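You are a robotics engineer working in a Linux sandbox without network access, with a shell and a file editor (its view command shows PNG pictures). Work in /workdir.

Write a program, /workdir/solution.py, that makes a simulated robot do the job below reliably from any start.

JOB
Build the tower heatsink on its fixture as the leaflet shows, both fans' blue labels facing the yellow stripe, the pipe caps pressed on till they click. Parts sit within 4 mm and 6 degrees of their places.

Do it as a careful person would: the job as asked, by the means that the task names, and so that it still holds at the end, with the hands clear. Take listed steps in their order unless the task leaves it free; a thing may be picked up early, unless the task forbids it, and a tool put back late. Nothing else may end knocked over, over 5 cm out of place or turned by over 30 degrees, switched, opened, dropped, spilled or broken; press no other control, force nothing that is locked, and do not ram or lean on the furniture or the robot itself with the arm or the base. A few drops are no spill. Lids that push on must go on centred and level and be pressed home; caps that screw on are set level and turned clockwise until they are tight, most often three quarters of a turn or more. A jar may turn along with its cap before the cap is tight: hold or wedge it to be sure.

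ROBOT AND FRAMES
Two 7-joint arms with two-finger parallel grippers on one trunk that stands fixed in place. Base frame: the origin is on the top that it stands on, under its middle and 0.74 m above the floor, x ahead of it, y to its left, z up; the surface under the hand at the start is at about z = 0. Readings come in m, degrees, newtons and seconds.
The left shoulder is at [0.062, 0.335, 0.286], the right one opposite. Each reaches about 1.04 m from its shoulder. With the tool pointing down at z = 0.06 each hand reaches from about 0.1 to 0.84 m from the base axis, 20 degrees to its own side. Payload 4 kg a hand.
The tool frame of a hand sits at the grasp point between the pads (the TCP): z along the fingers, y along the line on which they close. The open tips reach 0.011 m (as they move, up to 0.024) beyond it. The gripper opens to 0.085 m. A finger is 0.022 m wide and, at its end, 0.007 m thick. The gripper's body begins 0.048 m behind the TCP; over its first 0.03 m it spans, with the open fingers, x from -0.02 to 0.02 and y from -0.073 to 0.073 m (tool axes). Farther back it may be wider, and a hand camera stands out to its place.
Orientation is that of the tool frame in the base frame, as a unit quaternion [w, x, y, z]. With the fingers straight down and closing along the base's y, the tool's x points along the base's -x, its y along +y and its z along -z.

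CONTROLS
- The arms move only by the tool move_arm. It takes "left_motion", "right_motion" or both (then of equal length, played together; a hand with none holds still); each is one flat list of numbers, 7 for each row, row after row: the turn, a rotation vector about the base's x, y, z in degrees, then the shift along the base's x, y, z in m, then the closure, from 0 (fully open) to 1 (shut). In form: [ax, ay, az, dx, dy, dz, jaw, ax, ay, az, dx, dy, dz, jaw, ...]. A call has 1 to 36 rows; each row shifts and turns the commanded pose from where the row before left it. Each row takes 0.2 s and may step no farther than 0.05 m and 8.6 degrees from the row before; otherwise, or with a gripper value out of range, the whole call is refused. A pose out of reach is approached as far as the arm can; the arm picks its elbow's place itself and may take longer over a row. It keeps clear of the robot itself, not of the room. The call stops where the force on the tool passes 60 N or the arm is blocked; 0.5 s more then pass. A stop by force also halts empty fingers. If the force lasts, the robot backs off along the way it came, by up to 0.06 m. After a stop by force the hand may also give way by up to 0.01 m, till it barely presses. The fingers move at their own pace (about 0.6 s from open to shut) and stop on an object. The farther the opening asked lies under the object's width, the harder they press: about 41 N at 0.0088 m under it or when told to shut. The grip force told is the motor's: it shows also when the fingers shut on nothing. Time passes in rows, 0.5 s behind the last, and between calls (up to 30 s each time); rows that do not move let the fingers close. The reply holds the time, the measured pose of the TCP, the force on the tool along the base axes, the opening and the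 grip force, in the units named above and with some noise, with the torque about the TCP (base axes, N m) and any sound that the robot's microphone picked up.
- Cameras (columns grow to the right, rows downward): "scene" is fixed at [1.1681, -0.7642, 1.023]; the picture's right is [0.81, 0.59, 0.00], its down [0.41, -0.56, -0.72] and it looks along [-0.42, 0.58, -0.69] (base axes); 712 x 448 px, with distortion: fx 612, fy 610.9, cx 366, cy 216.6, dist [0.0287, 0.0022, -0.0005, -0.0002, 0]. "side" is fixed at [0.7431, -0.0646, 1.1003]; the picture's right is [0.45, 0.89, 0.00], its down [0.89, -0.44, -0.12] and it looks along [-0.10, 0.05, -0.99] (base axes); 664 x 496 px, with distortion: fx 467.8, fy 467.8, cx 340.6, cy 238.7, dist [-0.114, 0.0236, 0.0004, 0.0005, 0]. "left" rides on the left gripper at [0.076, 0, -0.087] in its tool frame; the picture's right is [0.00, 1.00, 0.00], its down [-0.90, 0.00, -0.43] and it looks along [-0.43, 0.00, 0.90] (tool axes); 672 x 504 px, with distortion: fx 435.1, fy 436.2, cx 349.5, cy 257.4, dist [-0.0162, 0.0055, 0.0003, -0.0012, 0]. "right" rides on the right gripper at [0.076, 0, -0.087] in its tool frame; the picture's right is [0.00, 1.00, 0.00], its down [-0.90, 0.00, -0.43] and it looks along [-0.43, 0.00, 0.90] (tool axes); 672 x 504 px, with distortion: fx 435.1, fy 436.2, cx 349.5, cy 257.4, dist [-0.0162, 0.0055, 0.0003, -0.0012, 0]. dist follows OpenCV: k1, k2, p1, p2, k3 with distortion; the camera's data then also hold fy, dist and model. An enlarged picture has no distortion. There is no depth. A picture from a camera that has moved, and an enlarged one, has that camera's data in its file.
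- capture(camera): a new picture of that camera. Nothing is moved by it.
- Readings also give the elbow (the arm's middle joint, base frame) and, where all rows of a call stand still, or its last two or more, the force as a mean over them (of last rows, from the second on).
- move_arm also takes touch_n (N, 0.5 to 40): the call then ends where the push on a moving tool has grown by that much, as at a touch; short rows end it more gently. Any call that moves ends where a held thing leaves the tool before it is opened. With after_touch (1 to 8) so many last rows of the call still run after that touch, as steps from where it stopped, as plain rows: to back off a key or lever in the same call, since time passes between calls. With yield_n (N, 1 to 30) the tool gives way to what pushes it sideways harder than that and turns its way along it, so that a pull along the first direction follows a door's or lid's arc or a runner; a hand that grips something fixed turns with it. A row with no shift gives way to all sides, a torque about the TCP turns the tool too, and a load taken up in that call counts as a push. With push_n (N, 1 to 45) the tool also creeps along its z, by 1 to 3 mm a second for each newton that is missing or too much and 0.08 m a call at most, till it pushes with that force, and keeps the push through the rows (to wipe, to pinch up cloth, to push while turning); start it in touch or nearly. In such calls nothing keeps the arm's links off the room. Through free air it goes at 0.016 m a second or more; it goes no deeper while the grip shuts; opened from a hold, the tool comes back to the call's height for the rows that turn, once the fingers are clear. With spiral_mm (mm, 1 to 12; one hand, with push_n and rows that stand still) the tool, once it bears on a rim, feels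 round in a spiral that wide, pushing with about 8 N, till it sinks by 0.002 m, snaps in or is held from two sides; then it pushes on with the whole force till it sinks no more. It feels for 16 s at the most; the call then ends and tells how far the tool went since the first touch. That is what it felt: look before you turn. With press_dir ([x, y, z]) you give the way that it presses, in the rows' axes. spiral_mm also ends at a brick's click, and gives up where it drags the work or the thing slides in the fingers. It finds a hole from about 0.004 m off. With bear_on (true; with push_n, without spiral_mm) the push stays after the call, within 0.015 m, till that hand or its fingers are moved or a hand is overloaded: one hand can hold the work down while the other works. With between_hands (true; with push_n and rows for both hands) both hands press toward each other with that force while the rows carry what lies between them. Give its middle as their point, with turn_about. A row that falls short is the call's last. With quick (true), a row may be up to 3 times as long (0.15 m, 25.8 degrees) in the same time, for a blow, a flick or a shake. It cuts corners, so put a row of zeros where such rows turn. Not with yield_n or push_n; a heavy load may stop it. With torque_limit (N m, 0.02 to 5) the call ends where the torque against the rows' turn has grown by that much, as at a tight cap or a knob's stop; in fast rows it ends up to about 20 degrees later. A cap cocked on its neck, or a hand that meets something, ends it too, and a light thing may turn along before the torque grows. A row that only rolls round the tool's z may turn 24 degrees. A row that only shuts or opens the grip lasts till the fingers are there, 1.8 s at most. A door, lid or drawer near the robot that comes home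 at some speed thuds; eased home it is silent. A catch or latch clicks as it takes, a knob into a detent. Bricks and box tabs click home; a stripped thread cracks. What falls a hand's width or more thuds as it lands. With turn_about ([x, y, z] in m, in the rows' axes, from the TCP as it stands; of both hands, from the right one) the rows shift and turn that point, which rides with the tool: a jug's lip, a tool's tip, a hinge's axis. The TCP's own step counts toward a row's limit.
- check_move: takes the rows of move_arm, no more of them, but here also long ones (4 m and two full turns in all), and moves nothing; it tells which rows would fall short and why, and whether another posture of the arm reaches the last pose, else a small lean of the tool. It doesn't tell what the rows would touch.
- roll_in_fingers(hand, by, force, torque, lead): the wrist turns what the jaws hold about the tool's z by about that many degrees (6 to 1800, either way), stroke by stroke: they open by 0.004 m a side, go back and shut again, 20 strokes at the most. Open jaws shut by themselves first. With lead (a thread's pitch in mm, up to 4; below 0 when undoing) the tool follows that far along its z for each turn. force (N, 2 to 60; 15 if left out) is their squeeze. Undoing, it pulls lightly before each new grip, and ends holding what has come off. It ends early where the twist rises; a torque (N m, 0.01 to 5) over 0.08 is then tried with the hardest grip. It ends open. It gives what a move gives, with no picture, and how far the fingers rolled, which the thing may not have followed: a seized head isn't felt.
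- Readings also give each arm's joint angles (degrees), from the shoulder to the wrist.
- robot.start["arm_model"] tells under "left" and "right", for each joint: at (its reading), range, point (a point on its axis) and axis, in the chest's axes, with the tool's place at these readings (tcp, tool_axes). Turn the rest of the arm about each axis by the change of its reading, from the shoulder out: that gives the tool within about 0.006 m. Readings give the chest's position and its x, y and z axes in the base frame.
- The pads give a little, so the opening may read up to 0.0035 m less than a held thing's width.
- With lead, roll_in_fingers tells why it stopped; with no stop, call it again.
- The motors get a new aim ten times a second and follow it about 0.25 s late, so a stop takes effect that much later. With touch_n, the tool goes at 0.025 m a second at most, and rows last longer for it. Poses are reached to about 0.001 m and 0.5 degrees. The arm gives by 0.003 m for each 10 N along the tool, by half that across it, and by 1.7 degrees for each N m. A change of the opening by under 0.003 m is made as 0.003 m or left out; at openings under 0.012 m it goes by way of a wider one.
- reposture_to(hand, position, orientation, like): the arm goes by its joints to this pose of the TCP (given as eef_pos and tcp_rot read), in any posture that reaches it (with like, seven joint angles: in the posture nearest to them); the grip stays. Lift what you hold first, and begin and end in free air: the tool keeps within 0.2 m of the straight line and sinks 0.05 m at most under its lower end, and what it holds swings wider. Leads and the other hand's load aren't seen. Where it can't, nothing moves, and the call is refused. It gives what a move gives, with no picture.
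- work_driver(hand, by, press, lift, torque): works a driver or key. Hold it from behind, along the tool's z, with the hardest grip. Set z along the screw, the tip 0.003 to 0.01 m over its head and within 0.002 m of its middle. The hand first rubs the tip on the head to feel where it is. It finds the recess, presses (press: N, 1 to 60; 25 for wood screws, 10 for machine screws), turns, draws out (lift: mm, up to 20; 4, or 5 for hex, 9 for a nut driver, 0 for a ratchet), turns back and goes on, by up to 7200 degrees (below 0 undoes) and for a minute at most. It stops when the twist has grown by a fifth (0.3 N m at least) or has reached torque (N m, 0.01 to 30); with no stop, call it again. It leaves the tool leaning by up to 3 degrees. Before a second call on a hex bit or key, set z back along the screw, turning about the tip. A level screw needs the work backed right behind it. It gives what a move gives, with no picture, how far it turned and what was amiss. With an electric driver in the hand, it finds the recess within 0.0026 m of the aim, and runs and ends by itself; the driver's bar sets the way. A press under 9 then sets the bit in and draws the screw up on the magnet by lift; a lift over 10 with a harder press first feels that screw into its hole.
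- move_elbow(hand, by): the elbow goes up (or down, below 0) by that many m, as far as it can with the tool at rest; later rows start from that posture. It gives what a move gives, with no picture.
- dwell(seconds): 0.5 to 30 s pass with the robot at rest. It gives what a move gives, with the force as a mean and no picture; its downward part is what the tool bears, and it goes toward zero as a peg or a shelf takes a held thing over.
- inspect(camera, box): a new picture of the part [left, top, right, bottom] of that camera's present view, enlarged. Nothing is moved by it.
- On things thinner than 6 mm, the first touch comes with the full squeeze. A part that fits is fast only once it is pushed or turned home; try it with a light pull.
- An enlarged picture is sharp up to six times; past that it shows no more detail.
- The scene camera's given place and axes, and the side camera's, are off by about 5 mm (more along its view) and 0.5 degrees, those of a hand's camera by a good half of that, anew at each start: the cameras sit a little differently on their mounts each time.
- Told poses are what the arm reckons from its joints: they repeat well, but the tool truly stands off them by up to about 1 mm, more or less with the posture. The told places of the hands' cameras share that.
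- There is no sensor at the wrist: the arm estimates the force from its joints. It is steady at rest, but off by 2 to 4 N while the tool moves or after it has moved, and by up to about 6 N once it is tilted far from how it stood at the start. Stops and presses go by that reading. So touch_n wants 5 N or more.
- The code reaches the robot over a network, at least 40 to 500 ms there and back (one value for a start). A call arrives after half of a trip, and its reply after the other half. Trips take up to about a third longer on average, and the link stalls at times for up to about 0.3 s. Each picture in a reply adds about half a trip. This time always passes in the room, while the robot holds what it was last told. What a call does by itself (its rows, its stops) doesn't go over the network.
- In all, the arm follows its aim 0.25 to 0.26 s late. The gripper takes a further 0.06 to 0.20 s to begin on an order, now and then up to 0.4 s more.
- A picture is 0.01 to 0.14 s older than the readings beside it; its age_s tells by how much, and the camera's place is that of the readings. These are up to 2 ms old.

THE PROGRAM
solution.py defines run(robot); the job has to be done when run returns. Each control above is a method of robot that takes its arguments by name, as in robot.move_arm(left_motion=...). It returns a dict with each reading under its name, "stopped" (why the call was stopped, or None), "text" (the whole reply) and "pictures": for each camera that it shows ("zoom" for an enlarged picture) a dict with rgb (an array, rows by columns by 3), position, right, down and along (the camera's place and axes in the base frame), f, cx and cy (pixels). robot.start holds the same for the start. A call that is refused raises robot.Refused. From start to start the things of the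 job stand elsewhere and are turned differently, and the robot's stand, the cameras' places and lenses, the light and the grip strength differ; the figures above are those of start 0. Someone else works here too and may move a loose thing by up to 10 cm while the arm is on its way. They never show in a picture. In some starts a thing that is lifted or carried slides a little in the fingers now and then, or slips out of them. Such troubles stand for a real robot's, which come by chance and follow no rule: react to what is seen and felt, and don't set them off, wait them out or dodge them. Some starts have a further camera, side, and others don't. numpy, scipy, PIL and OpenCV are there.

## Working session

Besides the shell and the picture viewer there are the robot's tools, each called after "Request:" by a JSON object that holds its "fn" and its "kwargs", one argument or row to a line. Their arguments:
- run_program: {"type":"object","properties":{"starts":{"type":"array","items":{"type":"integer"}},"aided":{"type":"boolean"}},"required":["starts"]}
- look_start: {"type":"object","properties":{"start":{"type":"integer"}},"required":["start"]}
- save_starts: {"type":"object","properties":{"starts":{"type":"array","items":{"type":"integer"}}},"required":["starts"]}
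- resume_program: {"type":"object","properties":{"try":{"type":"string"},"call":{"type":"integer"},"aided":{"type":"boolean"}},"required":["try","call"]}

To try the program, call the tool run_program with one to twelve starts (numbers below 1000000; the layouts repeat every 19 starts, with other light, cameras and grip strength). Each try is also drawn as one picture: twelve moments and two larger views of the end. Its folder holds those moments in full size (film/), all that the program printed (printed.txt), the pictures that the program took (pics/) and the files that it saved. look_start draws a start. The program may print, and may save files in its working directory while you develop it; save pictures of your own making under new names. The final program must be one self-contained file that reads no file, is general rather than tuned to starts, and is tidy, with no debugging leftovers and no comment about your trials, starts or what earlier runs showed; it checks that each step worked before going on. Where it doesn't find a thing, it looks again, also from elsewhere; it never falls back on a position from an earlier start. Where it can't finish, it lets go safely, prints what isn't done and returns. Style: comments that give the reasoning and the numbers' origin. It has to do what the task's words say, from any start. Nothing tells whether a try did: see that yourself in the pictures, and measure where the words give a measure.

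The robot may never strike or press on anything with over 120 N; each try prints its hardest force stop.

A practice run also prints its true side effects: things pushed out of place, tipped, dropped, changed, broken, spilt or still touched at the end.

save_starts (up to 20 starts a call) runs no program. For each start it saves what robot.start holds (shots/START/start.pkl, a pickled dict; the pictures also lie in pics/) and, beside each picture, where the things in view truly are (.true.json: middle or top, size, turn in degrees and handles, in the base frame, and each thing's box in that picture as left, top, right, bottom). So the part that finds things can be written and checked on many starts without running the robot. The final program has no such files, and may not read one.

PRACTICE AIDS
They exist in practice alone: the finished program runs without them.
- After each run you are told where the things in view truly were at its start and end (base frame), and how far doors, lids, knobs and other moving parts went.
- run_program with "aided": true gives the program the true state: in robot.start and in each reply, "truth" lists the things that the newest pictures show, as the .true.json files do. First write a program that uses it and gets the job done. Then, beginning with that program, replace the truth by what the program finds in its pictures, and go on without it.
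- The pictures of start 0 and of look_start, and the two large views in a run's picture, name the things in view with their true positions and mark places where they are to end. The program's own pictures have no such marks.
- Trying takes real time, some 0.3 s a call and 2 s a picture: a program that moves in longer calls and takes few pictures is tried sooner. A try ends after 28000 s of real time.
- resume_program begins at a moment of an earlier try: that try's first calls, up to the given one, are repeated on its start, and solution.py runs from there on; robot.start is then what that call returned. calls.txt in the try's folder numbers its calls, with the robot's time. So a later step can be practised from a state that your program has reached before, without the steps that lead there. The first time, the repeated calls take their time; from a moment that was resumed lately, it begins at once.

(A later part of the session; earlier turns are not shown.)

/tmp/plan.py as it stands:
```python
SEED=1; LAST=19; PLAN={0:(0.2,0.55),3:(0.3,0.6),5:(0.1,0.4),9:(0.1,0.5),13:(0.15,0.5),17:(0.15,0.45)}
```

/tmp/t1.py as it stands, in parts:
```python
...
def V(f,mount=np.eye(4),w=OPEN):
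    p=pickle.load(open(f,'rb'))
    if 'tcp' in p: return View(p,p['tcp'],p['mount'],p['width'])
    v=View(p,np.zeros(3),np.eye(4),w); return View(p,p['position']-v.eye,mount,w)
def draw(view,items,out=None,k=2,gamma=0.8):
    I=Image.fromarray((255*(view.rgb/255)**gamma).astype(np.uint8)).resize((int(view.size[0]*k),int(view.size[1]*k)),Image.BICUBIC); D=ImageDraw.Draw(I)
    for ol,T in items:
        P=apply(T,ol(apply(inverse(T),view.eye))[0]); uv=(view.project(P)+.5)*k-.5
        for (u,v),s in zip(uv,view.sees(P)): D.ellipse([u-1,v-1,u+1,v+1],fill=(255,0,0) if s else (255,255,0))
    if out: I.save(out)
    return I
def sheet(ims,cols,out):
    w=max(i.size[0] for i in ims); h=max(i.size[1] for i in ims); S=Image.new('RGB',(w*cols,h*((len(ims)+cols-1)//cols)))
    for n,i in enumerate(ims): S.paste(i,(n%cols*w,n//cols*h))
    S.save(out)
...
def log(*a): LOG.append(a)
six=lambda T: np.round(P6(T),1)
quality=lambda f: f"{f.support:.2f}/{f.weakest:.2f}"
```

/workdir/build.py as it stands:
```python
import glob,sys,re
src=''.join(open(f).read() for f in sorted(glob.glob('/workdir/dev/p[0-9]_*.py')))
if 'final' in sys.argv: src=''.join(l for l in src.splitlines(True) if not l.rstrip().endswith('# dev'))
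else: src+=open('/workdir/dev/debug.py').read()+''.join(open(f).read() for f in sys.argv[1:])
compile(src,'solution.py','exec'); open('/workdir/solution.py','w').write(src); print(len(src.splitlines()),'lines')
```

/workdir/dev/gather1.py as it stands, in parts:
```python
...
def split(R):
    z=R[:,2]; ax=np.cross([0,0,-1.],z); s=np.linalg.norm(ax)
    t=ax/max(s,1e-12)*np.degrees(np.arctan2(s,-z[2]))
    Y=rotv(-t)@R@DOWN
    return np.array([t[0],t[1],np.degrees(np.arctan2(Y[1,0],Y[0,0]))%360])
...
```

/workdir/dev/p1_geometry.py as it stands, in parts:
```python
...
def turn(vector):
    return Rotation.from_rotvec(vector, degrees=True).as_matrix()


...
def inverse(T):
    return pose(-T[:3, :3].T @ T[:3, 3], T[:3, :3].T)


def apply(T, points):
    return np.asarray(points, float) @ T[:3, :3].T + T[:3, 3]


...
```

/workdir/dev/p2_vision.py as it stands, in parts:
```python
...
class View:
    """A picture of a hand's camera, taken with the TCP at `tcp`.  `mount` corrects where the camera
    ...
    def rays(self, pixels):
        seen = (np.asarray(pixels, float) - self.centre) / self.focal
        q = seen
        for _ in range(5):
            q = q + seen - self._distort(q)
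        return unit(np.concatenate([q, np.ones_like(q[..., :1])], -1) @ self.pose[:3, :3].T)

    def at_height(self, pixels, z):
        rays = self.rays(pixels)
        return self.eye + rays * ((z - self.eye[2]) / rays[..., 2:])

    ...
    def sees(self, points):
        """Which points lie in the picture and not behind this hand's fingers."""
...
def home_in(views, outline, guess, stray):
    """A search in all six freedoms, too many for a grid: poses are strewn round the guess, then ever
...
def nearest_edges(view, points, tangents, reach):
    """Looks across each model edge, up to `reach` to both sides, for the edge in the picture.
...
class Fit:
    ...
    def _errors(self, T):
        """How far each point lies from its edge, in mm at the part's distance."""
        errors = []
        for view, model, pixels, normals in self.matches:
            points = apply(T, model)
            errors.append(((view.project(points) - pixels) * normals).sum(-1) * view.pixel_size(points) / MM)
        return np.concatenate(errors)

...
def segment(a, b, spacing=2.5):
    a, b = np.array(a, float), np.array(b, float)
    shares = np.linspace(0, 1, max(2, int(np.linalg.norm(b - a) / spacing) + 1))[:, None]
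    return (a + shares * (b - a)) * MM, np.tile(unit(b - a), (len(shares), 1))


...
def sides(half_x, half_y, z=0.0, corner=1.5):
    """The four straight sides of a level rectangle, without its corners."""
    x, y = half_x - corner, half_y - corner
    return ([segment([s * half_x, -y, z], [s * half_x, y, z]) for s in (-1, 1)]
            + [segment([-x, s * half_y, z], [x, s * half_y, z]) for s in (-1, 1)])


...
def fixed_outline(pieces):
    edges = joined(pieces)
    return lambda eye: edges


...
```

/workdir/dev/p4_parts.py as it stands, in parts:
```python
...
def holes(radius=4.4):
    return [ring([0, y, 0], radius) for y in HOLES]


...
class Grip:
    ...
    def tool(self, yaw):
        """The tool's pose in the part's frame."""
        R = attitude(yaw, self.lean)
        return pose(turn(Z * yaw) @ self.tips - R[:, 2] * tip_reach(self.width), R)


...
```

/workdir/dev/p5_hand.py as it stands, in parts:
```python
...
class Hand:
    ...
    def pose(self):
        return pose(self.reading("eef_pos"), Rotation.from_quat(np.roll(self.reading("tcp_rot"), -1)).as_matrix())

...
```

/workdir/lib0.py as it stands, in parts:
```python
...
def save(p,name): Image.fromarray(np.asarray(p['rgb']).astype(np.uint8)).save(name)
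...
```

```bash
cd /workdir && sed -n 620,770p runs/034_start11/log.txt | grep -v "^survey\|^ends" | sed 's/  */ /g; s/\[ /[/g; s/ q \[[^]]*\]//; s/ d \[[^]]*\]//' | cut -c1-150 | awk '!/ mv /{print; next} /w (7|8[0-3]|[0-6])/{print}' | head -70
```

```text
DROP fan 0.27 from [569.4 350.2 85.1] at [564.6 303.4 262.1] thud
TROUBLE dropped on purpose [564.6 303.4 262.1 -179.8 -0.4 -0.2]
 mv l 1258.8 [565.1 303.5 282. ] F [-1.4 0.4 -0.4] w 0.0 
askew fan True [437.9 389.8 31.2 0. -0. 85.9] 3 [437.8 388.4 36.2 -7.1 -6.1 82.9] q 0.84/0.75 #112
close fan [438. 388.8 36.5 -0.6 -8.7 -7. ] q 0.84/0.56 #113
 mv l 1312.9 [435.6 368.5 33. ] F [-0.2 0.6 -2.4] w 80.0 
 mv l 1314.8 [436.1 368.8 62.6] F [-0.9 1. -2.9] w 80.0 
 mv l 1321.3 [354.2 7.1 270.1] F [1.9 0.5 2.3] w 80.0 
 mv l 1333.7 [354.5 7.1 93.8] F [2.4 0.7 3.6] w 80.0 {'touch_n': 10} 
 mv l 1334.8 [354.3 7.2 94. ] F [2.2 0.6 3.6] w 80.0 {'touch_n': 10} 
 mv l 1339.4 [354. 7.3 59.4] F [3.9 -0.1 6.5] w 80.0 {'touch_n': 6} ["stopped in row 20 (left hand): the force on the tool changed by as much as was a
TROUBLE the fan had to be set down for a better grip [354.5 44.8 73.5 83.9 -83.6 58.7]
askew fan False [487.6 341.7 86. -0. 0. 0.3] 3 [486.8 344.1 82.6 30.1 7.6 2.7] q 0.26/0.00 #117
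askew fan False [562.4 344.9 85.9 -0. -0. -0.9] 3 [566.8 348.2 83.5 12.3 3.5 2. ] q 0.18/0.00 #120
askew fan True [506.3 346.6 31.6 -0. 0. 0.2] 3 [516.1 351.3 13.9 -0.1 -0.4 0.2] q 0.23/0.00 #123
askew fan False [539.3 7.6 86. 0. 0. 0.7] 3 [539.8 2.8 83.5 -0.1 0.2 0.7] q 0.47/0.16 #127
askew fan False [522.2 104.6 86.2 0. -0. 90.2] 3 [520.6 99.4 79.7 -6.8 -30. 88.2] q 0.16/0.00 #130
askew fan False [571.3 317.5 86.1 -0. -0. 0.3] 3 [571.9 339.1 78.6 -3.7 3.5 0.9] q 0.16/0.00 #133
askew fan False [572. 51.9 86. 0. 0. 0.4] 3 [572.9 33.8 90.2 3.7 2.7 0.1] q 0.27/0.00 #136
askew fan False [552.9 -55.3 86.1 -0. 0. 90.1] 3 [525.8 -64.7 95.5 -0.7 -2.3 90.1] q 0.25/0.04 #139
askew fan False [355.3 -1.4 85.9 -0. 0. 91.1] 3 [354.3 -1.5 79.3 -0. 0.1 90.4] q 0.86/0.78 #143
close fan [354.8 -1.8 79.1 0.1 0.1 90.4] q 0.95/0.84 #146
 mv l 1622.9 [354.8 -1.9 65.1] F [-0.7 1.1 -0.4] w 80.0 
 mv l 1624.5 [355.3 -2.3 95.4] F [-0.6 -0.5 -2.1] w 80.0 
 mv l 1631.0 [538.4 0.6 215.5] F [-0.5 0.9 -0.6] w 80.0 
held fan [0.1 0.4 0.2 -0. 0.4 -0.1] q 0.86/0.62 #147
 mv l 1632.9 [538.4 0.7 215.5] F [0.2 0.8 -1.2] w 80.0 
 mv l 1637.2 [538.9 0.6 143.4] F [-0.6 -0.1 -0.4] w 80.0 {'touch_n': 7} 
 mv l 1638.5 [536.6 0.9 143.7] F [0. 1.2 0.5] w 80.0 
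 mv l 1639.5 [535.3 0.3 143.2] F [0.3 1.2 0.4] w 80.0 
 mv l 1641.6 [535.6 0.3 135.6] F [0. 1. 0.1] w 80.0 {'touch_n': 7} 
entry False 7.9 [0. 1. 0.1]
 mv l 1642.7 [535.5 0.5 130.9] F [0. 0.2 -1.1] w 80.0 {'touch_n': 7} 
 mv l 1646.1 [535.7 -0. 126.9] F [-0.6 -0.4 0.7] w 80.0 {'touch_n': 6} ["stopped in row 14 (left hand): the force on the tool changed by as much as wa
seat True -0.8 [-0.6 -0.4 0.7] [0.2 -0.7 -0.8 0.2 -0. -0.1]
seated fan [-0.2 -0.9 -1.6 0. -0.5 -0.2] q 0.97/1.00 #148
---- top cover [0, 0, 0] 1651.1
```

```bash
cd /workdir && echo 'SEED=1; LAST=1; PLAN={0:(0.2,0.3)}' > /tmp/plan.py; python3 build.py /tmp/plan.py dev/inject.py
```

```text
1508 lines
```

Request:
{"fn": "run_program", "kwargs": {
  "starts": [11,7,109]
}}

```text
start 11: the program ran to its end; ended at 205 s after 86 calls; force stops 0; side effects: none; picture: runs/038_start11/film.png
truly, at the start (base frame, m): base block middle [0.585, -0.195, 0.018], turned 90.0 degrees; spring bracket middle [0.51, -0.195, 0.021], turned 90.0 degrees; fan cradle middle [0.395, -0.19, 0.021], turned 90.0 degrees; tower fan middle [0.57, 0.35, 0.046], turned 90.0 degrees; tower fan middle [0.485, 0.35, 0.046], turned 90.0 degrees; fin pack middle [0.581, 0.19, 0.013], turned 90.0 degrees; fin pack middle [0.507, 0.19, 0.013], turned 90.0 degrees; fin pack middle [0.433, 0.19, 0.013], turned 90.0 degrees; fin pack middle [0.359, 0.19, 0.013], turned 90.0 degrees; fin pack middle [0.385, 0.35, 0.013], turned 90.0 degrees; top cover middle [0.41, -0.35, 0.015], turned 90.0 degrees; short heat pipe middle [0.52, -0.41, 0.082], turned 90.0 degrees; short heat pipe middle [0.52, -0.37, 0.082], turned 90.0 degrees; short heat pipe middle [0.52, -0.33, 0.082], turned 90.0 degrees; short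 heat pipe middle [0.52, -0.29, 0.082], turned 90.0 degrees; pipe cap middle [0.585, -0.41, 0.017], turned 90.0 degrees
truly, at the end (base frame, m): base block middle [0.5, 0.0, 0.03], turned 90.0 degrees; spring bracket middle [0.51, -0.195, 0.021], turned 90.0 degrees; fan cradle middle [0.395, -0.19, 0.021], turned 90.0 degrees; tower fan middle [0.57, 0.35, 0.046], turned 90.0 degrees; tower fan middle [0.485, 0.35, 0.046], turned 90.0 degrees; fin pack middle [0.581, 0.19, 0.013], turned 90.0 degrees; fin pack middle [0.507, 0.19, 0.013], turned 90.0 degrees; fin pack middle [0.433, 0.19, 0.013], turned 90.0 degrees; fin pack middle [0.359, 0.19, 0.013], turned 90.0 degrees; fin pack middle [0.385, 0.35, 0.013], turned 90.0 degrees; top cover middle [0.41, -0.35, 0.015], turned 90.0 degrees; short heat pipe middle [0.52, -0.41, 0.082], turned 90.0 degrees; short heat pipe middle [0.52, -0.37, 0.082], turned 90.0 degrees; short heat pipe middle [0.52, -0.33, 0.082], turned 90.0 degrees; short heat pipe middle [0.52, -0.29, 0.082], turned 90.0 degrees; pipe cap middle [0.585, -0.41, 0.017], turned 90.0 degrees
Setback: dropped on purpose

start 7: the program ran to its end; ended at 293 s after 111 calls; force stops 0; side effects: none; picture: runs/038_start7/film.png
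truly, at the start (base frame, m): base block middle [0.635, -0.195, 0.018], turned 90.0 degrees; spring bracket middle [0.56, -0.195, 0.021], turned 90.0 degrees; fan cradle middle [0.445, -0.19, 0.021], turned 90.0 degrees; tower fan middle [0.62, 0.362, 0.046], turned 89.0 degrees; tower fan middle [0.535, 0.363, 0.046], turned 89.0 degrees; fin pack middle [0.629, 0.202, 0.013], turned 89.0 degrees; fin pack middle [0.555, 0.203, 0.013], turned 89.0 degrees; fin pack middle [0.481, 0.204, 0.013], turned 89.0 degrees; fin pack middle [0.407, 0.205, 0.013], turned 89.0 degrees; fin pack middle [0.435, 0.365, 0.013], turned 89.0 degrees; top cover middle [0.46, -0.35, 0.015], turned 90.0 degrees; short heat pipe middle [0.57, -0.41, 0.082], turned 90.0 degrees; short heat pipe middle [0.57, -0.37, 0.082], turned 90.0 degrees; short heat pipe middle [0.57, -0.33, 0.082], turned 90.0 degrees; short heat pipe middle [0.57, -0.29, 0.082], turned 90.0 degrees; pipe cap middle [0.635, -0.41, 0.017], turned 90.0 degrees
truly, at the end (base frame, m): base block middle [0.55, 0.001, 0.03], turned 90.0 degrees; spring bracket middle [0.56, -0.195, 0.021], turned 90.0 degrees; fan cradle middle [0.445, -0.19, 0.021], turned 90.0 degrees; tower fan middle [0.62, 0.362, 0.046], turned 89.0 degrees; tower fan middle [0.535, 0.363, 0.046], turned 89.0 degrees; fin pack middle [0.629, 0.202, 0.013], turned 89.0 degrees; fin pack middle [0.555, 0.203, 0.013], turned 89.0 degrees; fin pack middle [0.481, 0.204, 0.013], turned 89.0 degrees; fin pack middle [0.407, 0.205, 0.013], turned 89.0 degrees; fin pack middle [0.435, 0.365, 0.013], turned 89.0 degrees; top cover middle [0.46, -0.35, 0.015], turned 90.0 degrees; short heat pipe middle [0.57, -0.41, 0.082], turned 90.0 degrees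; short heat pipe middle [0.57, -0.37, 0.082], turned 90.0 degrees; short heat pipe middle [0.57, -0.33, 0.082], turned 90.0 degrees; short heat pipe middle [0.57, -0.29, 0.082], turned 90.0 degrees; pipe cap middle [0.635, -0.41, 0.017], turned 90.0 degrees
Setback: dropped on purpose

start 109: the program ran to its end; ended at 1031 s after 352 calls; force stops 0; side effects: none; picture: runs/038_start109/film.png
truly, at the start (base frame, m): base block middle [0.585, -0.195, 0.018], turned 90.0 degrees; spring bracket middle [0.51, -0.195, 0.021], turned 90.0 degrees; fan cradle middle [0.395, -0.19, 0.021], turned 90.0 degrees; tower fan middle [0.57, 0.35, 0.046], turned 90.0 degrees; tower fan middle [0.485, 0.35, 0.046], turned 90.0 degrees; fin pack middle [0.581, 0.19, 0.013], turned 90.0 degrees; fin pack middle [0.507, 0.19, 0.013], turned 90.0 degrees; fin pack middle [0.433, 0.19, 0.013], turned 90.0 degrees; fin pack middle [0.359, 0.19, 0.013], turned 90.0 degrees; fin pack middle [0.385, 0.35, 0.013], turned 90.0 degrees; top cover middle [0.41, -0.35, 0.015], turned 90.0 degrees; short heat pipe middle [0.52, -0.41, 0.082], turned 90.0 degrees; short heat pipe middle [0.52, -0.37, 0.082], turned 90.0 degrees; short heat pipe middle [0.52, -0.33, 0.082], turned 90.0 degrees; short heat pipe middle [0.52, -0.29, 0.082], turned 90.0 degrees; pipe cap middle [0.585, -0.41, 0.017], turned 90.0 degrees
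truly, at the end (base frame, m): base block middle [0.605, -0.196, 0.025], turned 93.0 degrees; spring bracket middle [0.51, -0.195, 0.021], turned 90.0 degrees; fan cradle middle [0.395, -0.19, 0.021], turned 90.0 degrees; tower fan middle [0.57, 0.35, 0.046], turned 90.0 degrees; tower fan middle [0.485, 0.35, 0.046], turned 90.0 degrees; fin pack middle [0.581, 0.19, 0.013], turned 90.0 degrees; fin pack middle [0.507, 0.19, 0.013], turned 90.0 degrees; fin pack middle [0.433, 0.19, 0.013], turned 90.0 degrees; fin pack middle [0.359, 0.19, 0.013], turned 90.0 degrees; fin pack middle [0.385, 0.35, 0.013], turned 90.0 degrees; top cover middle [0.41, -0.35, 0.015], turned 90.0 degrees; short heat pipe middle [0.52, -0.41, 0.082], turned 90.0 degrees; short heat pipe middle [0.52, -0.37, 0.082], turned 90.0 degrees; short heat pipe middle [0.52, -0.33, 0.082], turned 90.0 degrees; short heat pipe middle [0.52, -0.29, 0.082], turned 90.0 degrees; pipe cap middle [0.585, -0.41, 0.017], turned 90.0 degrees
Setback: dropped on purpose
FAILED 0 no loose base block was found that could be taken
```

```bash
cd /workdir && ls runs/034_start7/film runs/034_start11/film | head -40; grep -v "^      mv\|^ends\|^press\|^survey" runs/038_start109/log.txt | awk '/DROP/{p=1} p' | sed 's/  */ /g; s/\[ /[/g' | cut -c1-150 | grep -v "q 0\.[0-4]"
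```

```text
runs/034_start11/film:
00_0s.png
01_65s.png
02_114s.png
03_196s.png
04_308s.png
05_500s.png
06_686s.png
07_900s.png
08_1110s.png
09_1378s.png
10_1712s.png
11_2011s.png

runs/034_start7/film:
00_0s.png
01_66s.png
02_117s.png
03_200s.png
04_318s.png
05_497s.png
06_697s.png
07_912s.png
08_1126s.png
09_1393s.png
10_1716s.png
11_2118s.png
DROP base block 0.29 from [584.7 -194.7 31. ] at [570.5 -164.1 226.3] thud
TROUBLE dropped on purpose [570.5 -164.1 226.3 -127. -127.4 -0.2]
askew base block False [509.6 -196.7 29.8 -0. 0. -0.2] 3 [509.2 -194.3 17.3 -0. 0.4 -0. ] q 0.50/0.17 #21
askew base block True [604.9 -195.8 44.1 0. -0. 3.6] 3 [604.3 -195.6 44.2 0.1 0.6 3.4] q 0.79/1.00 #24
askew base block True [541.8 -48.2 44. -0. -0. -0.1] 3 [544.5 -36.2 18.6 0.7 0.1 -0.2] q 0.54/0.24 #27
askew base block True [524.2 -311. 44. -0. -0. 0.1] 3 [522.6 -316.1 29.6 -0.7 7.4 0.3] q 0.54/0.44 #48
askew base block True [515.4 -69.5 44. -0. -0. 90.1] 3 [525.4 -66.1 17.2 -3.5 2.3 89.6] q 0.51/0.42 #54
askew base block True [521.8 -61.2 44. 0. 0. 90.1] 3 [525.5 -66.1 18.4 -0.7 1.1 90. ] q 0.55/0.22 #61
askew base block True [585. 172.7 44.1 0. -0. -0.1] 3 [570.5 180. 20.1 -0.3 2.4 -0. ] q 0.52/0.11 #64
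askew base block True [515. 187. 44. -0. 0. -0.1] 3 [516.5 179.9 20.4 -0.4 3.7 0. ] q 0.50/0.11 #67
askew base block True [497.4 172.5 44. 0. -0. -0. ] 3 [496.3 180.1 19.8 -0.2 1.1 -0.1] q 0.53/0.11 #70
askew base block True [581. -198.1 44. 0. 0. 3.5] 3 [604.3 -195.5 44.7 1. 0.5 3.1] q 0.65/0.61 #74
askew base block True [431.1 197.8 44. -0. 0. -0.1] 3 [422.4 200.1 20.4 -0.2 -0.7 -0.1] q 0.53/0.11 #101
askew base block True [360.8 198.1 44. -0. 0. -0.2] 3 [368.6 200.1 20.8 -0.5 1.5 -0.1] q 0.52/0.11 #107
askew base block True [440.8 203.5 44.1 -0. -0. -0.2] 3 [442.4 200. 20.4 -0. 2.9 -0. ] q 0.51/0.22 #117
askew base block True [423. 188.9 44.1 -0. 0. -0. ] 3 [422.6 200.1 20.8 -0.5 0.4 0. ] q 0.52/0.12 #123
FAILED no loose base block was found that could be taken
```

```bash
cd /workdir && python3 - <<'E'
from PIL import Image
a=Image.open('runs/034_start7/film/11_2118s.png'); b=Image.open('runs/034_start11/film/11_2011s.png'); print(a.size)
f7=Image.open('runs/034_start7/film.png').crop((200,660,480,900)).resize((700,600),Image.LANCZOS)
f11=Image.open('runs/034_start11/film.png').crop((200,660,480,900)).resize((700,600),Image.LANCZOS)
M=Image.new('RGB',(1900,600))
M.paste(a.crop((300,110,520,300)).resize((695,600),Image.LANCZOS),(0,0)); M.paste(b.crop((260,110,480,300)).resize((695,600),Image.LANCZOS),(700,0))
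M.paste(Image.open('runs/038_start109/o024_askew.jpg').resize((500,375)),(1400,0)); M.save('/tmp/m.png')
E
```

```text
(640, 400)
```

View /tmp/m.png

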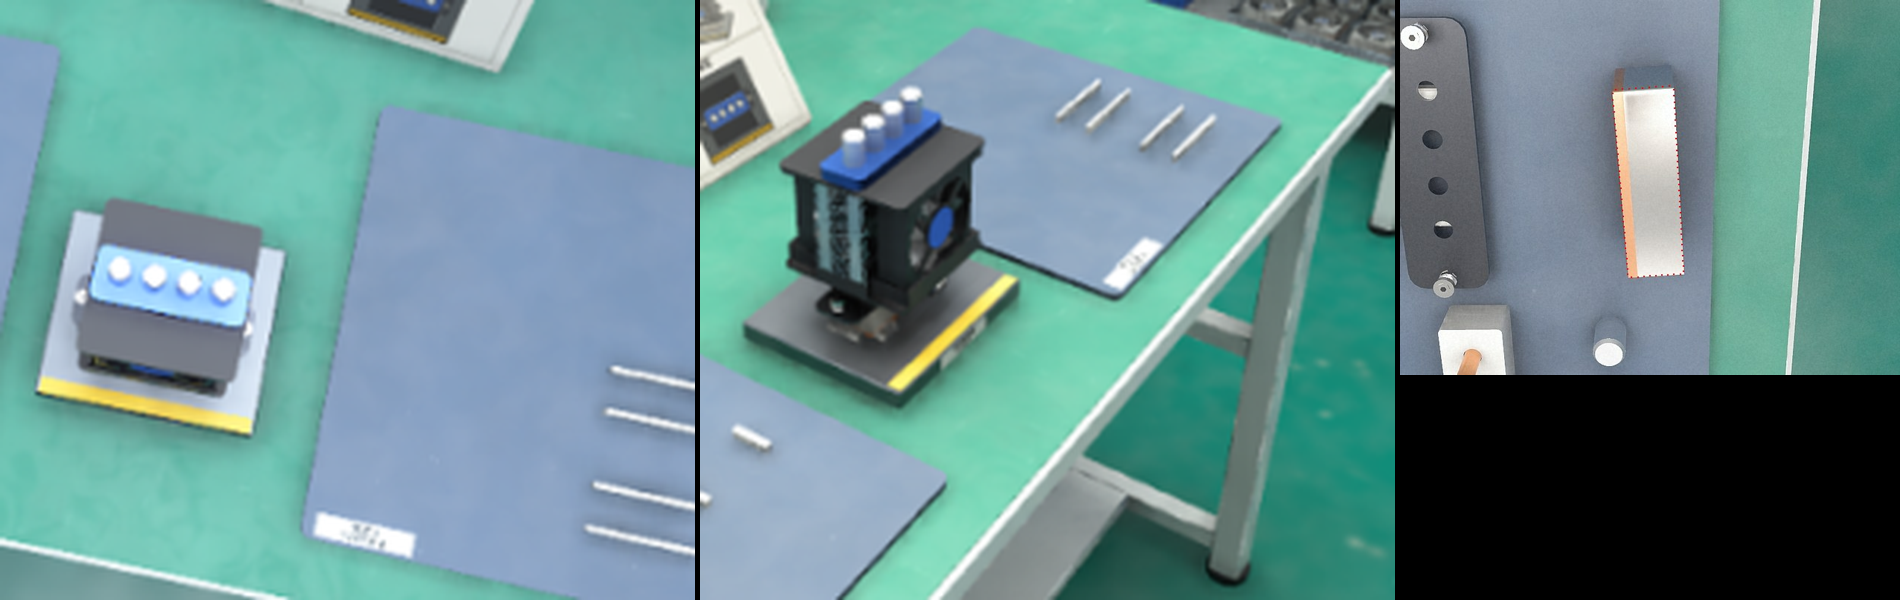

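```bash
cd /workdir && cat /tmp/t1.py | head -40; cat > /tmp/t30.py <<'E'
exec(open('/tmp/t1.py').read())
import pickle
def load(run,n):
    p=pickle.load(open(f'/workdir/runs/{run}/v{n:03d}.pkl','rb')); return View(p,p['tcp'],p['mount'],p['width'])
run='034_start11'
for n,g in ((60,[372.2,-251.8,34.3,0,0,-13.6]),(61,[372.2,-251.8,34.3,0,0,-13.6]),(74,[372.8,-252.7,34,0,0,-12.8]),(57,[390.9,-208.7,33.6,0,0,-0.9])):
    v=load(run,n); G=pose(np.array(g[:3])*MM,turn(g[3:]))
    f=Fit([v],CRADLE.outline,G,[3,3,3,5,5,3],G,(3,2,1,0.5)); print(n,six(f.pose),quality(f))
for n in (62,63,69,76):
    v=load(run,n); G=v.tool@inverse(CRADLE.grips[0].tool(270))
    T=home_in([v],CRADLE.outline,G,np.array([1,3,3,3,3,1]))
    f=Fit([v],CRADLE.outline,T,[3,3,3,5,5,3],T,(2,1,0.5)); print(n,six(inverse(G)@f.pose),quality(f))
E
python3 build.py >/dev/null; python3 /tmp/t30.py
```

```text
import pickle,sys,time,glob,os
exec(''.join(open(f).read() for f in sorted(glob.glob('/workdir/dev/p[1-4]_*.py'))))
from PIL import Image, ImageDraw
np.set_printoptions(suppress=True,precision=2,linewidth=160)
def V(f,mount=np.eye(4),w=OPEN):
    p=pickle.load(open(f,'rb'))
    if 'tcp' in p: return View(p,p['tcp'],p['mount'],p['width'])
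    v=View(p,np.zeros(3),np.eye(4),w); return View(p,p['position']-v.eye,mount,w)
def draw(view,items,out=None,k=2,gamma=0.8):
    I=Image.fromarray((255*(view.rgb/255)**gamma).astype(np.uint8)).resize((int(view.size[0]*k),int(view.size[1]*k)),Image.BICUBIC); D=ImageDraw.Draw(I)
    for ol,T in items:
        P=apply(T,ol(apply(inverse(T),view.eye))[0]); uv=(view.project(P)+.5)*k-.5
        for (u,v),s in zip(uv,view.sees(P)): D.ellipse([u-1,v-1,u+1,v+1],fill=(255,0,0) if s else (255,255,0))
    if out: I.save(out)
    return I
def sheet(ims,cols,out):
    w=max(i.size[0] for i in ims); h=max(i.size[1] for i in ims); S=Image.new('RGB',(w*cols,h*((len(ims)+cols-1)//cols)))
    for n,i in enumerate(ims): S.paste(i,(n%cols*w,n//cols*h))
    S.save(out)
def P6(T): return np.concatenate([T[:3,3]*1e3,turn_vector(T[:3,:3])])
STARTS=[16,1,3,8,12,15]
LOG=[]
def log(*a): LOG.append(a)
six=lambda T: np.round(P6(T),1)
quality=lambda f: f"{f.support:.2f}/{f.weakest:.2f}"
60 [ 372.1 -251.9   35.3   -0.4   -3.9  -13.6] 1.00/1.00
61 [ 371.9 -251.9   34.9   -0.3   -3.8  -13.5] 0.89/0.95
74 [ 372.7 -252.7   35.    -0.4   -4.   -12.7] 1.00/1.00
57 [ 390.9 -208.7   33.9   -0.3    0.    -0.9] 1.00/1.00
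62 [-0.2  0.8 -0.1 -0.1 -3.3 -1.1] 0.90/0.96
63 [-0.2  0.8 -0.1 -0.1 -3.3 -1.1] 0.89/0.94
69 [-0.7  0.7  0.  -0.7 -2.7  0. ] 0.89/0.94
76 [-0.3  1.8  0.5 -2.2 -1.  -0.6] 0.86/0.65
```

```bash
cd /workdir && python3 - <<'E'
import re,glob,collections,numpy as np
S=collections.defaultdict(list)
for f in glob.glob('runs/027_*/log.txt')+glob.glob('runs/034_*/log.txt'):
    prev=None; dirty=False
    for l in open(f):
        if l.startswith('      mv') or l.startswith(('survey','ends')): continue
        if l.startswith('----'): dirty=False; k=0
        if l.startswith(('TROUBLE','askew')): dirty=True
        m=re.match(r'(close|held) ([a-z ]+) \[.*q (\S+)/(\S+)',l)
        if m and not dirty:
            if m[1]=='close': k+=1
            S[(m[2],m[1]+(str(min(k,2)) if m[1]=='close' else ''))].append((float(m[3]),float(m[4])))
for k in sorted(S):
    a=np.array(S[k]); print(k,len(a),np.sort(a[:,0])[:6],np.median(a[:,0]),np.sort(a[:,1])[:6])
E
```

```text
('base block', 'close1') 15 [0.98 0.98 0.99 0.99 1.   1.  ] 1.0 [0.96 1.   1.   1.   1.   1.  ]
('base block', 'close2') 15 [0.11 0.99 1.   1.   1.   1.  ] 1.0 [0. 1. 1. 1. 1. 1.]
('base block', 'held') 11 [0.97 0.97 0.98 0.98 0.98 0.99] 0.99 [0.91 0.93 0.95 0.95 0.96 0.96]
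('fan', 'close1') 27 [0.9  0.92 0.92 0.92 0.93 0.93] 0.94 [0.84 0.88 0.88 0.88 0.88 0.88]
('fan', 'close2') 27 [0.9  0.91 0.91 0.92 0.92 0.92] 0.93 [0.88 0.93 0.94 0.94 0.97 0.97]
('fan', 'held') 21 [0.81 0.83 0.83 0.84 0.85 0.86] 0.88 [0.63 0.72 0.72 0.76 0.76 0.8 ]
('fan cradle', 'close1') 16 [0.96 0.98 0.98 0.98 0.98 0.99] 0.99 [0.83 0.94 0.96 0.98 0.98 0.98]
('fan cradle', 'close2') 16 [0.81 0.82 0.83 0.85 0.85 0.85] 0.865 [0.13 0.19 0.27 0.33 0.33 0.38]
('fan cradle', 'held') 13 [0.8  0.8  0.8  0.8  0.8  0.81] 0.82 [0.   0.   0.05 0.05 0.1  0.11]
('fin pack', 'close1') 79 [1. 1. 1. 1. 1. 1.] 1.0 [1. 1. 1. 1. 1. 1.]
('fin pack', 'close2') 80 [0.   0.42 1.   1.   1.   1.  ] 1.0 [0.   0.06 1.   1.   1.   1.  ]
('fin pack', 'held') 71 [0.95 0.96 0.96 0.97 0.98 0.98] 1.0 [0.92 0.92 0.92 0.96 0.96 0.96]
('heat pipe', 'close1') 60 [0.87 0.89 0.89 0.89 0.91 0.91] 0.96 [0.67 0.78 0.78 0.78 0.89 0.89]
('heat pipe', 'close2') 60 [0.87 0.89 0.89 0.89 0.89 0.89] 0.96 [0.78 0.78 0.78 0.78 0.78 0.78]
('heat pipe', 'held') 60 [0.92 0.92 0.93 0.94 0.94 0.95] 1.0 [0.75 0.75 0.86 0.88 0.88 0.88]
('pipe cap', 'close1') 48 [0.32 0.57 1.   1.   1.   1.  ] 1.0 [0.1 0.6 1.  1.  1.  1. ]
('pipe cap', 'close2') 48 [0.2 1.  1.  1.  1.  1. ] 1.0 [0.2 1.  1.  1.  1.  1. ]
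('pipe cap', 'held') 41 [0.94 0.95 0.95 0.96 0.96 0.96] 1.0 [0.9 0.9 0.9 1.  1.  1. ]
('spring bracket', 'close1') 16 [0.89 0.89 0.9  0.9  0.9  0.9 ] 0.905 [0.67 0.75 0.75 0.75 0.75 0.75]
('spring bracket', 'close2') 16 [0.88 0.89 0.9  0.9  0.9  0.9 ] 0.91 [0.67 0.71 0.71 0.75 0.75 0.75]
('spring bracket', 'held') 13 [0.6  0.84 0.85 0.85 0.87 0.87] 0.87 [0.29 0.62 0.71 0.71 0.75 0.75]
('top cover', 'close1') 14 [1. 1. 1. 1. 1. 1.] 1.0 [1. 1. 1. 1. 1. 1.]
('top cover', 'close2') 14 [1. 1. 1. 1. 1. 1.] 1.0 [1. 1. 1. 1. 1. 1.]
('top cover', 'held') 12 [0.94 0.99 1.   1.   1.   1.  ] 1.0 [1. 1. 1. 1. 1. 1.]
```

```bash
cd /workdir && cat > /tmp/t31.py <<'E'
exec(open('/tmp/t1.py').read())
import re
ims=[]
for f in sorted(glob.glob('/workdir/runs/027_*/log.txt')):
    for l in open(f):
        m=re.match(r'held fan cradle (\[.*\]) q (\S+) #(\d+)',l)
        if m:
            v=V(os.path.dirname(f)+f'/v{int(m[3]):03d}.pkl'); G=v.tool@inverse(CRADLE.grips[0].tool(270))
            T=home_in([v],CRADLE.outline,G,np.array([1,3,3,3,3,1]))
            a=Fit([v],CRADLE.outline,T,[3,3,3,5,5,3],T,(2,1,0.5)); b=Fit([v],CRADLE.outline,G,[1,2,2,2,3,1],G,(2,1,0.5))
            sh=[round(float((b.clear&(abs(b._errors(b.pose))<b.limit))[b.line==n].mean()),1) for n in sorted(set(b.line))]
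            print(f[-16:-8],m[2],six(inverse(G)@a.pose),quality(a),six(inverse(G)@b.pose),quality(b),sh); ims.append(draw(v,[(CRADLE.outline,b.pose)],k=1.3))
            break
sheet(ims[:2],2,'/tmp/m.png')
E
python3 /tmp/t31.py
```

```text
start101 0.85/0.53 [ 0.  -0.7  0.5  0.6  0.2  0.4] 0.80/0.00 [-0.  -0.7  0.5  0.5 -0.9  0.4] 0.89/0.96 [1.0, 1.0, 1.0, 1.0, 0.0, 1.0, 1.0, 1.0, 1.0, 1.0]
start102 0.87/0.68 [-0.2  0.7  0.  -0.   1.2  0.3] 0.90/0.96 [-0.2  0.7  0.  -0.1 -0.3  0.3] 0.90/1.00 [1.0, 1.0, 1.0, 1.0, 0.0, 1.0, 1.0, 1.0, 1.0, 1.0]
start103 0.80/0.10 [ 0.4  0.2 -1.8 -4.   0.3 -0. ] 0.82/0.20 [ 0.4  0.2 -1.8 -3.8 -0.7  0. ] 0.89/0.94 [1.0, 1.0, 1.0, 0.9, 0.0, 1.0, 1.0, 1.0, 1.0, 1.0]
start104 0.89/0.95 [ 0.1  0.3  0.6  0.3 -1.5 -0.8] 0.90/1.00 [ 0.1  0.3  0.6  0.3  0.7 -0.8] 0.90/1.00 [1.0, 1.0, 1.0, 1.0, 1.0, 0.0, 1.0, 1.0, 1.0, 1.0]
start105 0.81/0.11 [-0.  -0.   0.5  0.3 -0.4 -0.2] 0.90/0.96 [-0.  -0.   0.5  0.3 -0.2 -0.2] 0.80/0.00 [1.0, 1.0, 1.0, 1.0, 0.0, 0.0, 1.0, 1.0, 1.0, 1.0]
start106 0.88/0.84 [-0.2  0.3 -0.  -0.1 -1.2  0.2] 0.90/0.94 [-0.2  0.3 -0.  -0.  -1.2  0.2] 0.91/0.94 [1.0, 1.0, 1.0, 0.9, 0.2, 1.0, 1.0, 1.0, 1.0, 1.0]
start107 0.80/0.00 [-0.  -0.   0.1  0.  -1.1  0.2] 0.90/1.00 [-0.  -0.   0.1  0.  -1.1  0.1] 0.90/1.00 [1.0, 1.0, 1.0, 1.0, 0.0, 1.0, 1.0, 1.0, 1.0, 1.0]
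start108 0.82/0.16 [-0.3 -0.4 -0.4 -0.1  0.1 -0.1] 0.83/0.32 [-0.3 -0.4 -0.3 -0.1 -0.8 -0.1] 0.90/1.00 [1.0, 1.0, 1.0, 1.0, 0.0, 1.0, 1.0, 1.0, 1.0, 1.0]
start109 0.87/0.70 [-0.5 -0.1 -0.2  0.1 -0.9  0.3] 0.90/0.96 [-0.5 -0.1 -0.2  0.1 -0.9  0.3] 0.90/0.96 [1.0, 1.0, 1.0, 1.0, 0.1, 1.0, 1.0, 1.0, 1.0, 1.0]
start110 0.81/0.05 [-0.2  0.9  0.2 -0.  -0.8 -0.2] 0.90/1.00 [-0.2  0.9  0.2 -0.  -0.7 -0.2] 0.90/1.00 [1.0, 1.0, 1.0, 1.0, 0.0, 1.0, 1.0, 1.0, 1.0, 1.0]
_start17 0.89/0.96 [-0.1 -0.   0.3  0.  -0.5 -0.5] 0.89/0.96 [-0.1 -0.   0.2  0.1 -0.5 -0.5] 0.89/0.96 [1.0, 1.0, 1.0, 1.0, 0.0, 1.0, 1.0, 1.0, 1.0, 1.0]
_start18 0.83/0.32 [-0.2  0.2 -0.   0.1 -0.3  0.1] 0.81/0.05 [-0.2  0.2 -0.   0.1 -0.   0.1] 0.89/0.89 [1.0, 1.0, 1.0, 1.0, 0.9, 0.0, 1.0, 1.0, 1.0, 1.0]
```

View /tmp/m.png

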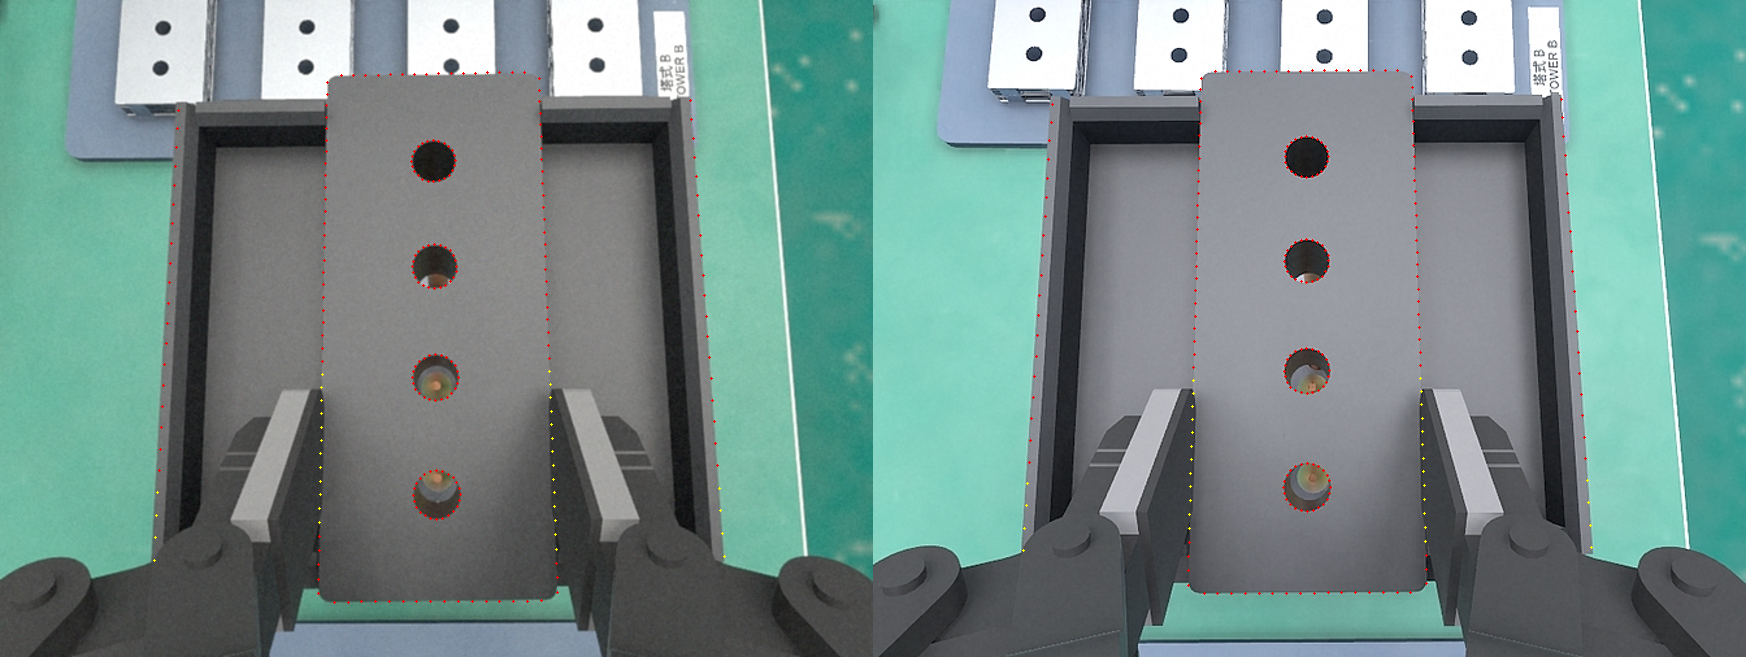

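```bash
cd /workdir && cat > /tmp/t32.py <<'E'
exec(open('/tmp/t1.py').read())
import re
core=sides(22,52)[:2]+sides(22,52,corner=3)[2:]+holes()
data=[]
for f in sorted(glob.glob('/workdir/runs/027_*/log.txt')):
    k=0
    for l in open(f):
        m=re.match(r'(held|close) fan cradle \[(.*)\] q (\S+) #(\d+)',l)
        if m and k<3:
            k+=1
            v=V(os.path.dirname(f)+f'/v{int(m[4]):03d}.pkl'); g=list(map(float,m[2].split()))
            G=v.tool@inverse(CRADLE.grips[0].tool(270)) if m[1]=='held' else pose(np.array(g[:3])*MM,turn(g[3:]))
            a=Fit([v],fixed_outline(core),G,[2,2,2,2 if m[1]=='held' else .2,.1,1],G)
            row=[]
            for s in (-1,1):
                P,t=segment([s*52,-44,2],[s*52,44,2],4); P=apply(a.pose,P); ok=v.sees(P); P=P[ok]; t=(t@a.pose[:3,:3].T)[ok]
                px,nm,cl=nearest_edges(v,P,t,1.2*MM)
                q=apply(inverse(a.pose),v.at_height(px,0)*0+v.eye+v.rays(px)*np.linalg.norm(P-v.eye,axis=1)[:,None])
                e=apply(inverse(a.pose),v.eye); q=e+(q-e)*((0.002-e[2])/(q[:,2]-e[2]))[:,None]
                row.append(np.median(abs(q[:,0]))/MM)
            data.append((k,e[2]/MM,*row))
D=np.array(data)
for k in (1,2,3): d=D[D[:,0]==k]; print(k,d[:,1].mean(),np.median(d[:,2:],0),np.median(d[:,2:].mean(1)),d[:,2:].mean(1).std())
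E
python3 /tmp/t32.py
```

```text
1 223.4211816289849 [52.21 52.21] 52.21375427710457 0.006998727840648876
2 149.51468428610818 [52.34 52.33] 52.33403584175113 0.007317894700613034
3 147.03467229217762 [52.36 52.32] 52.36275369722213 0.06535816829614437
```

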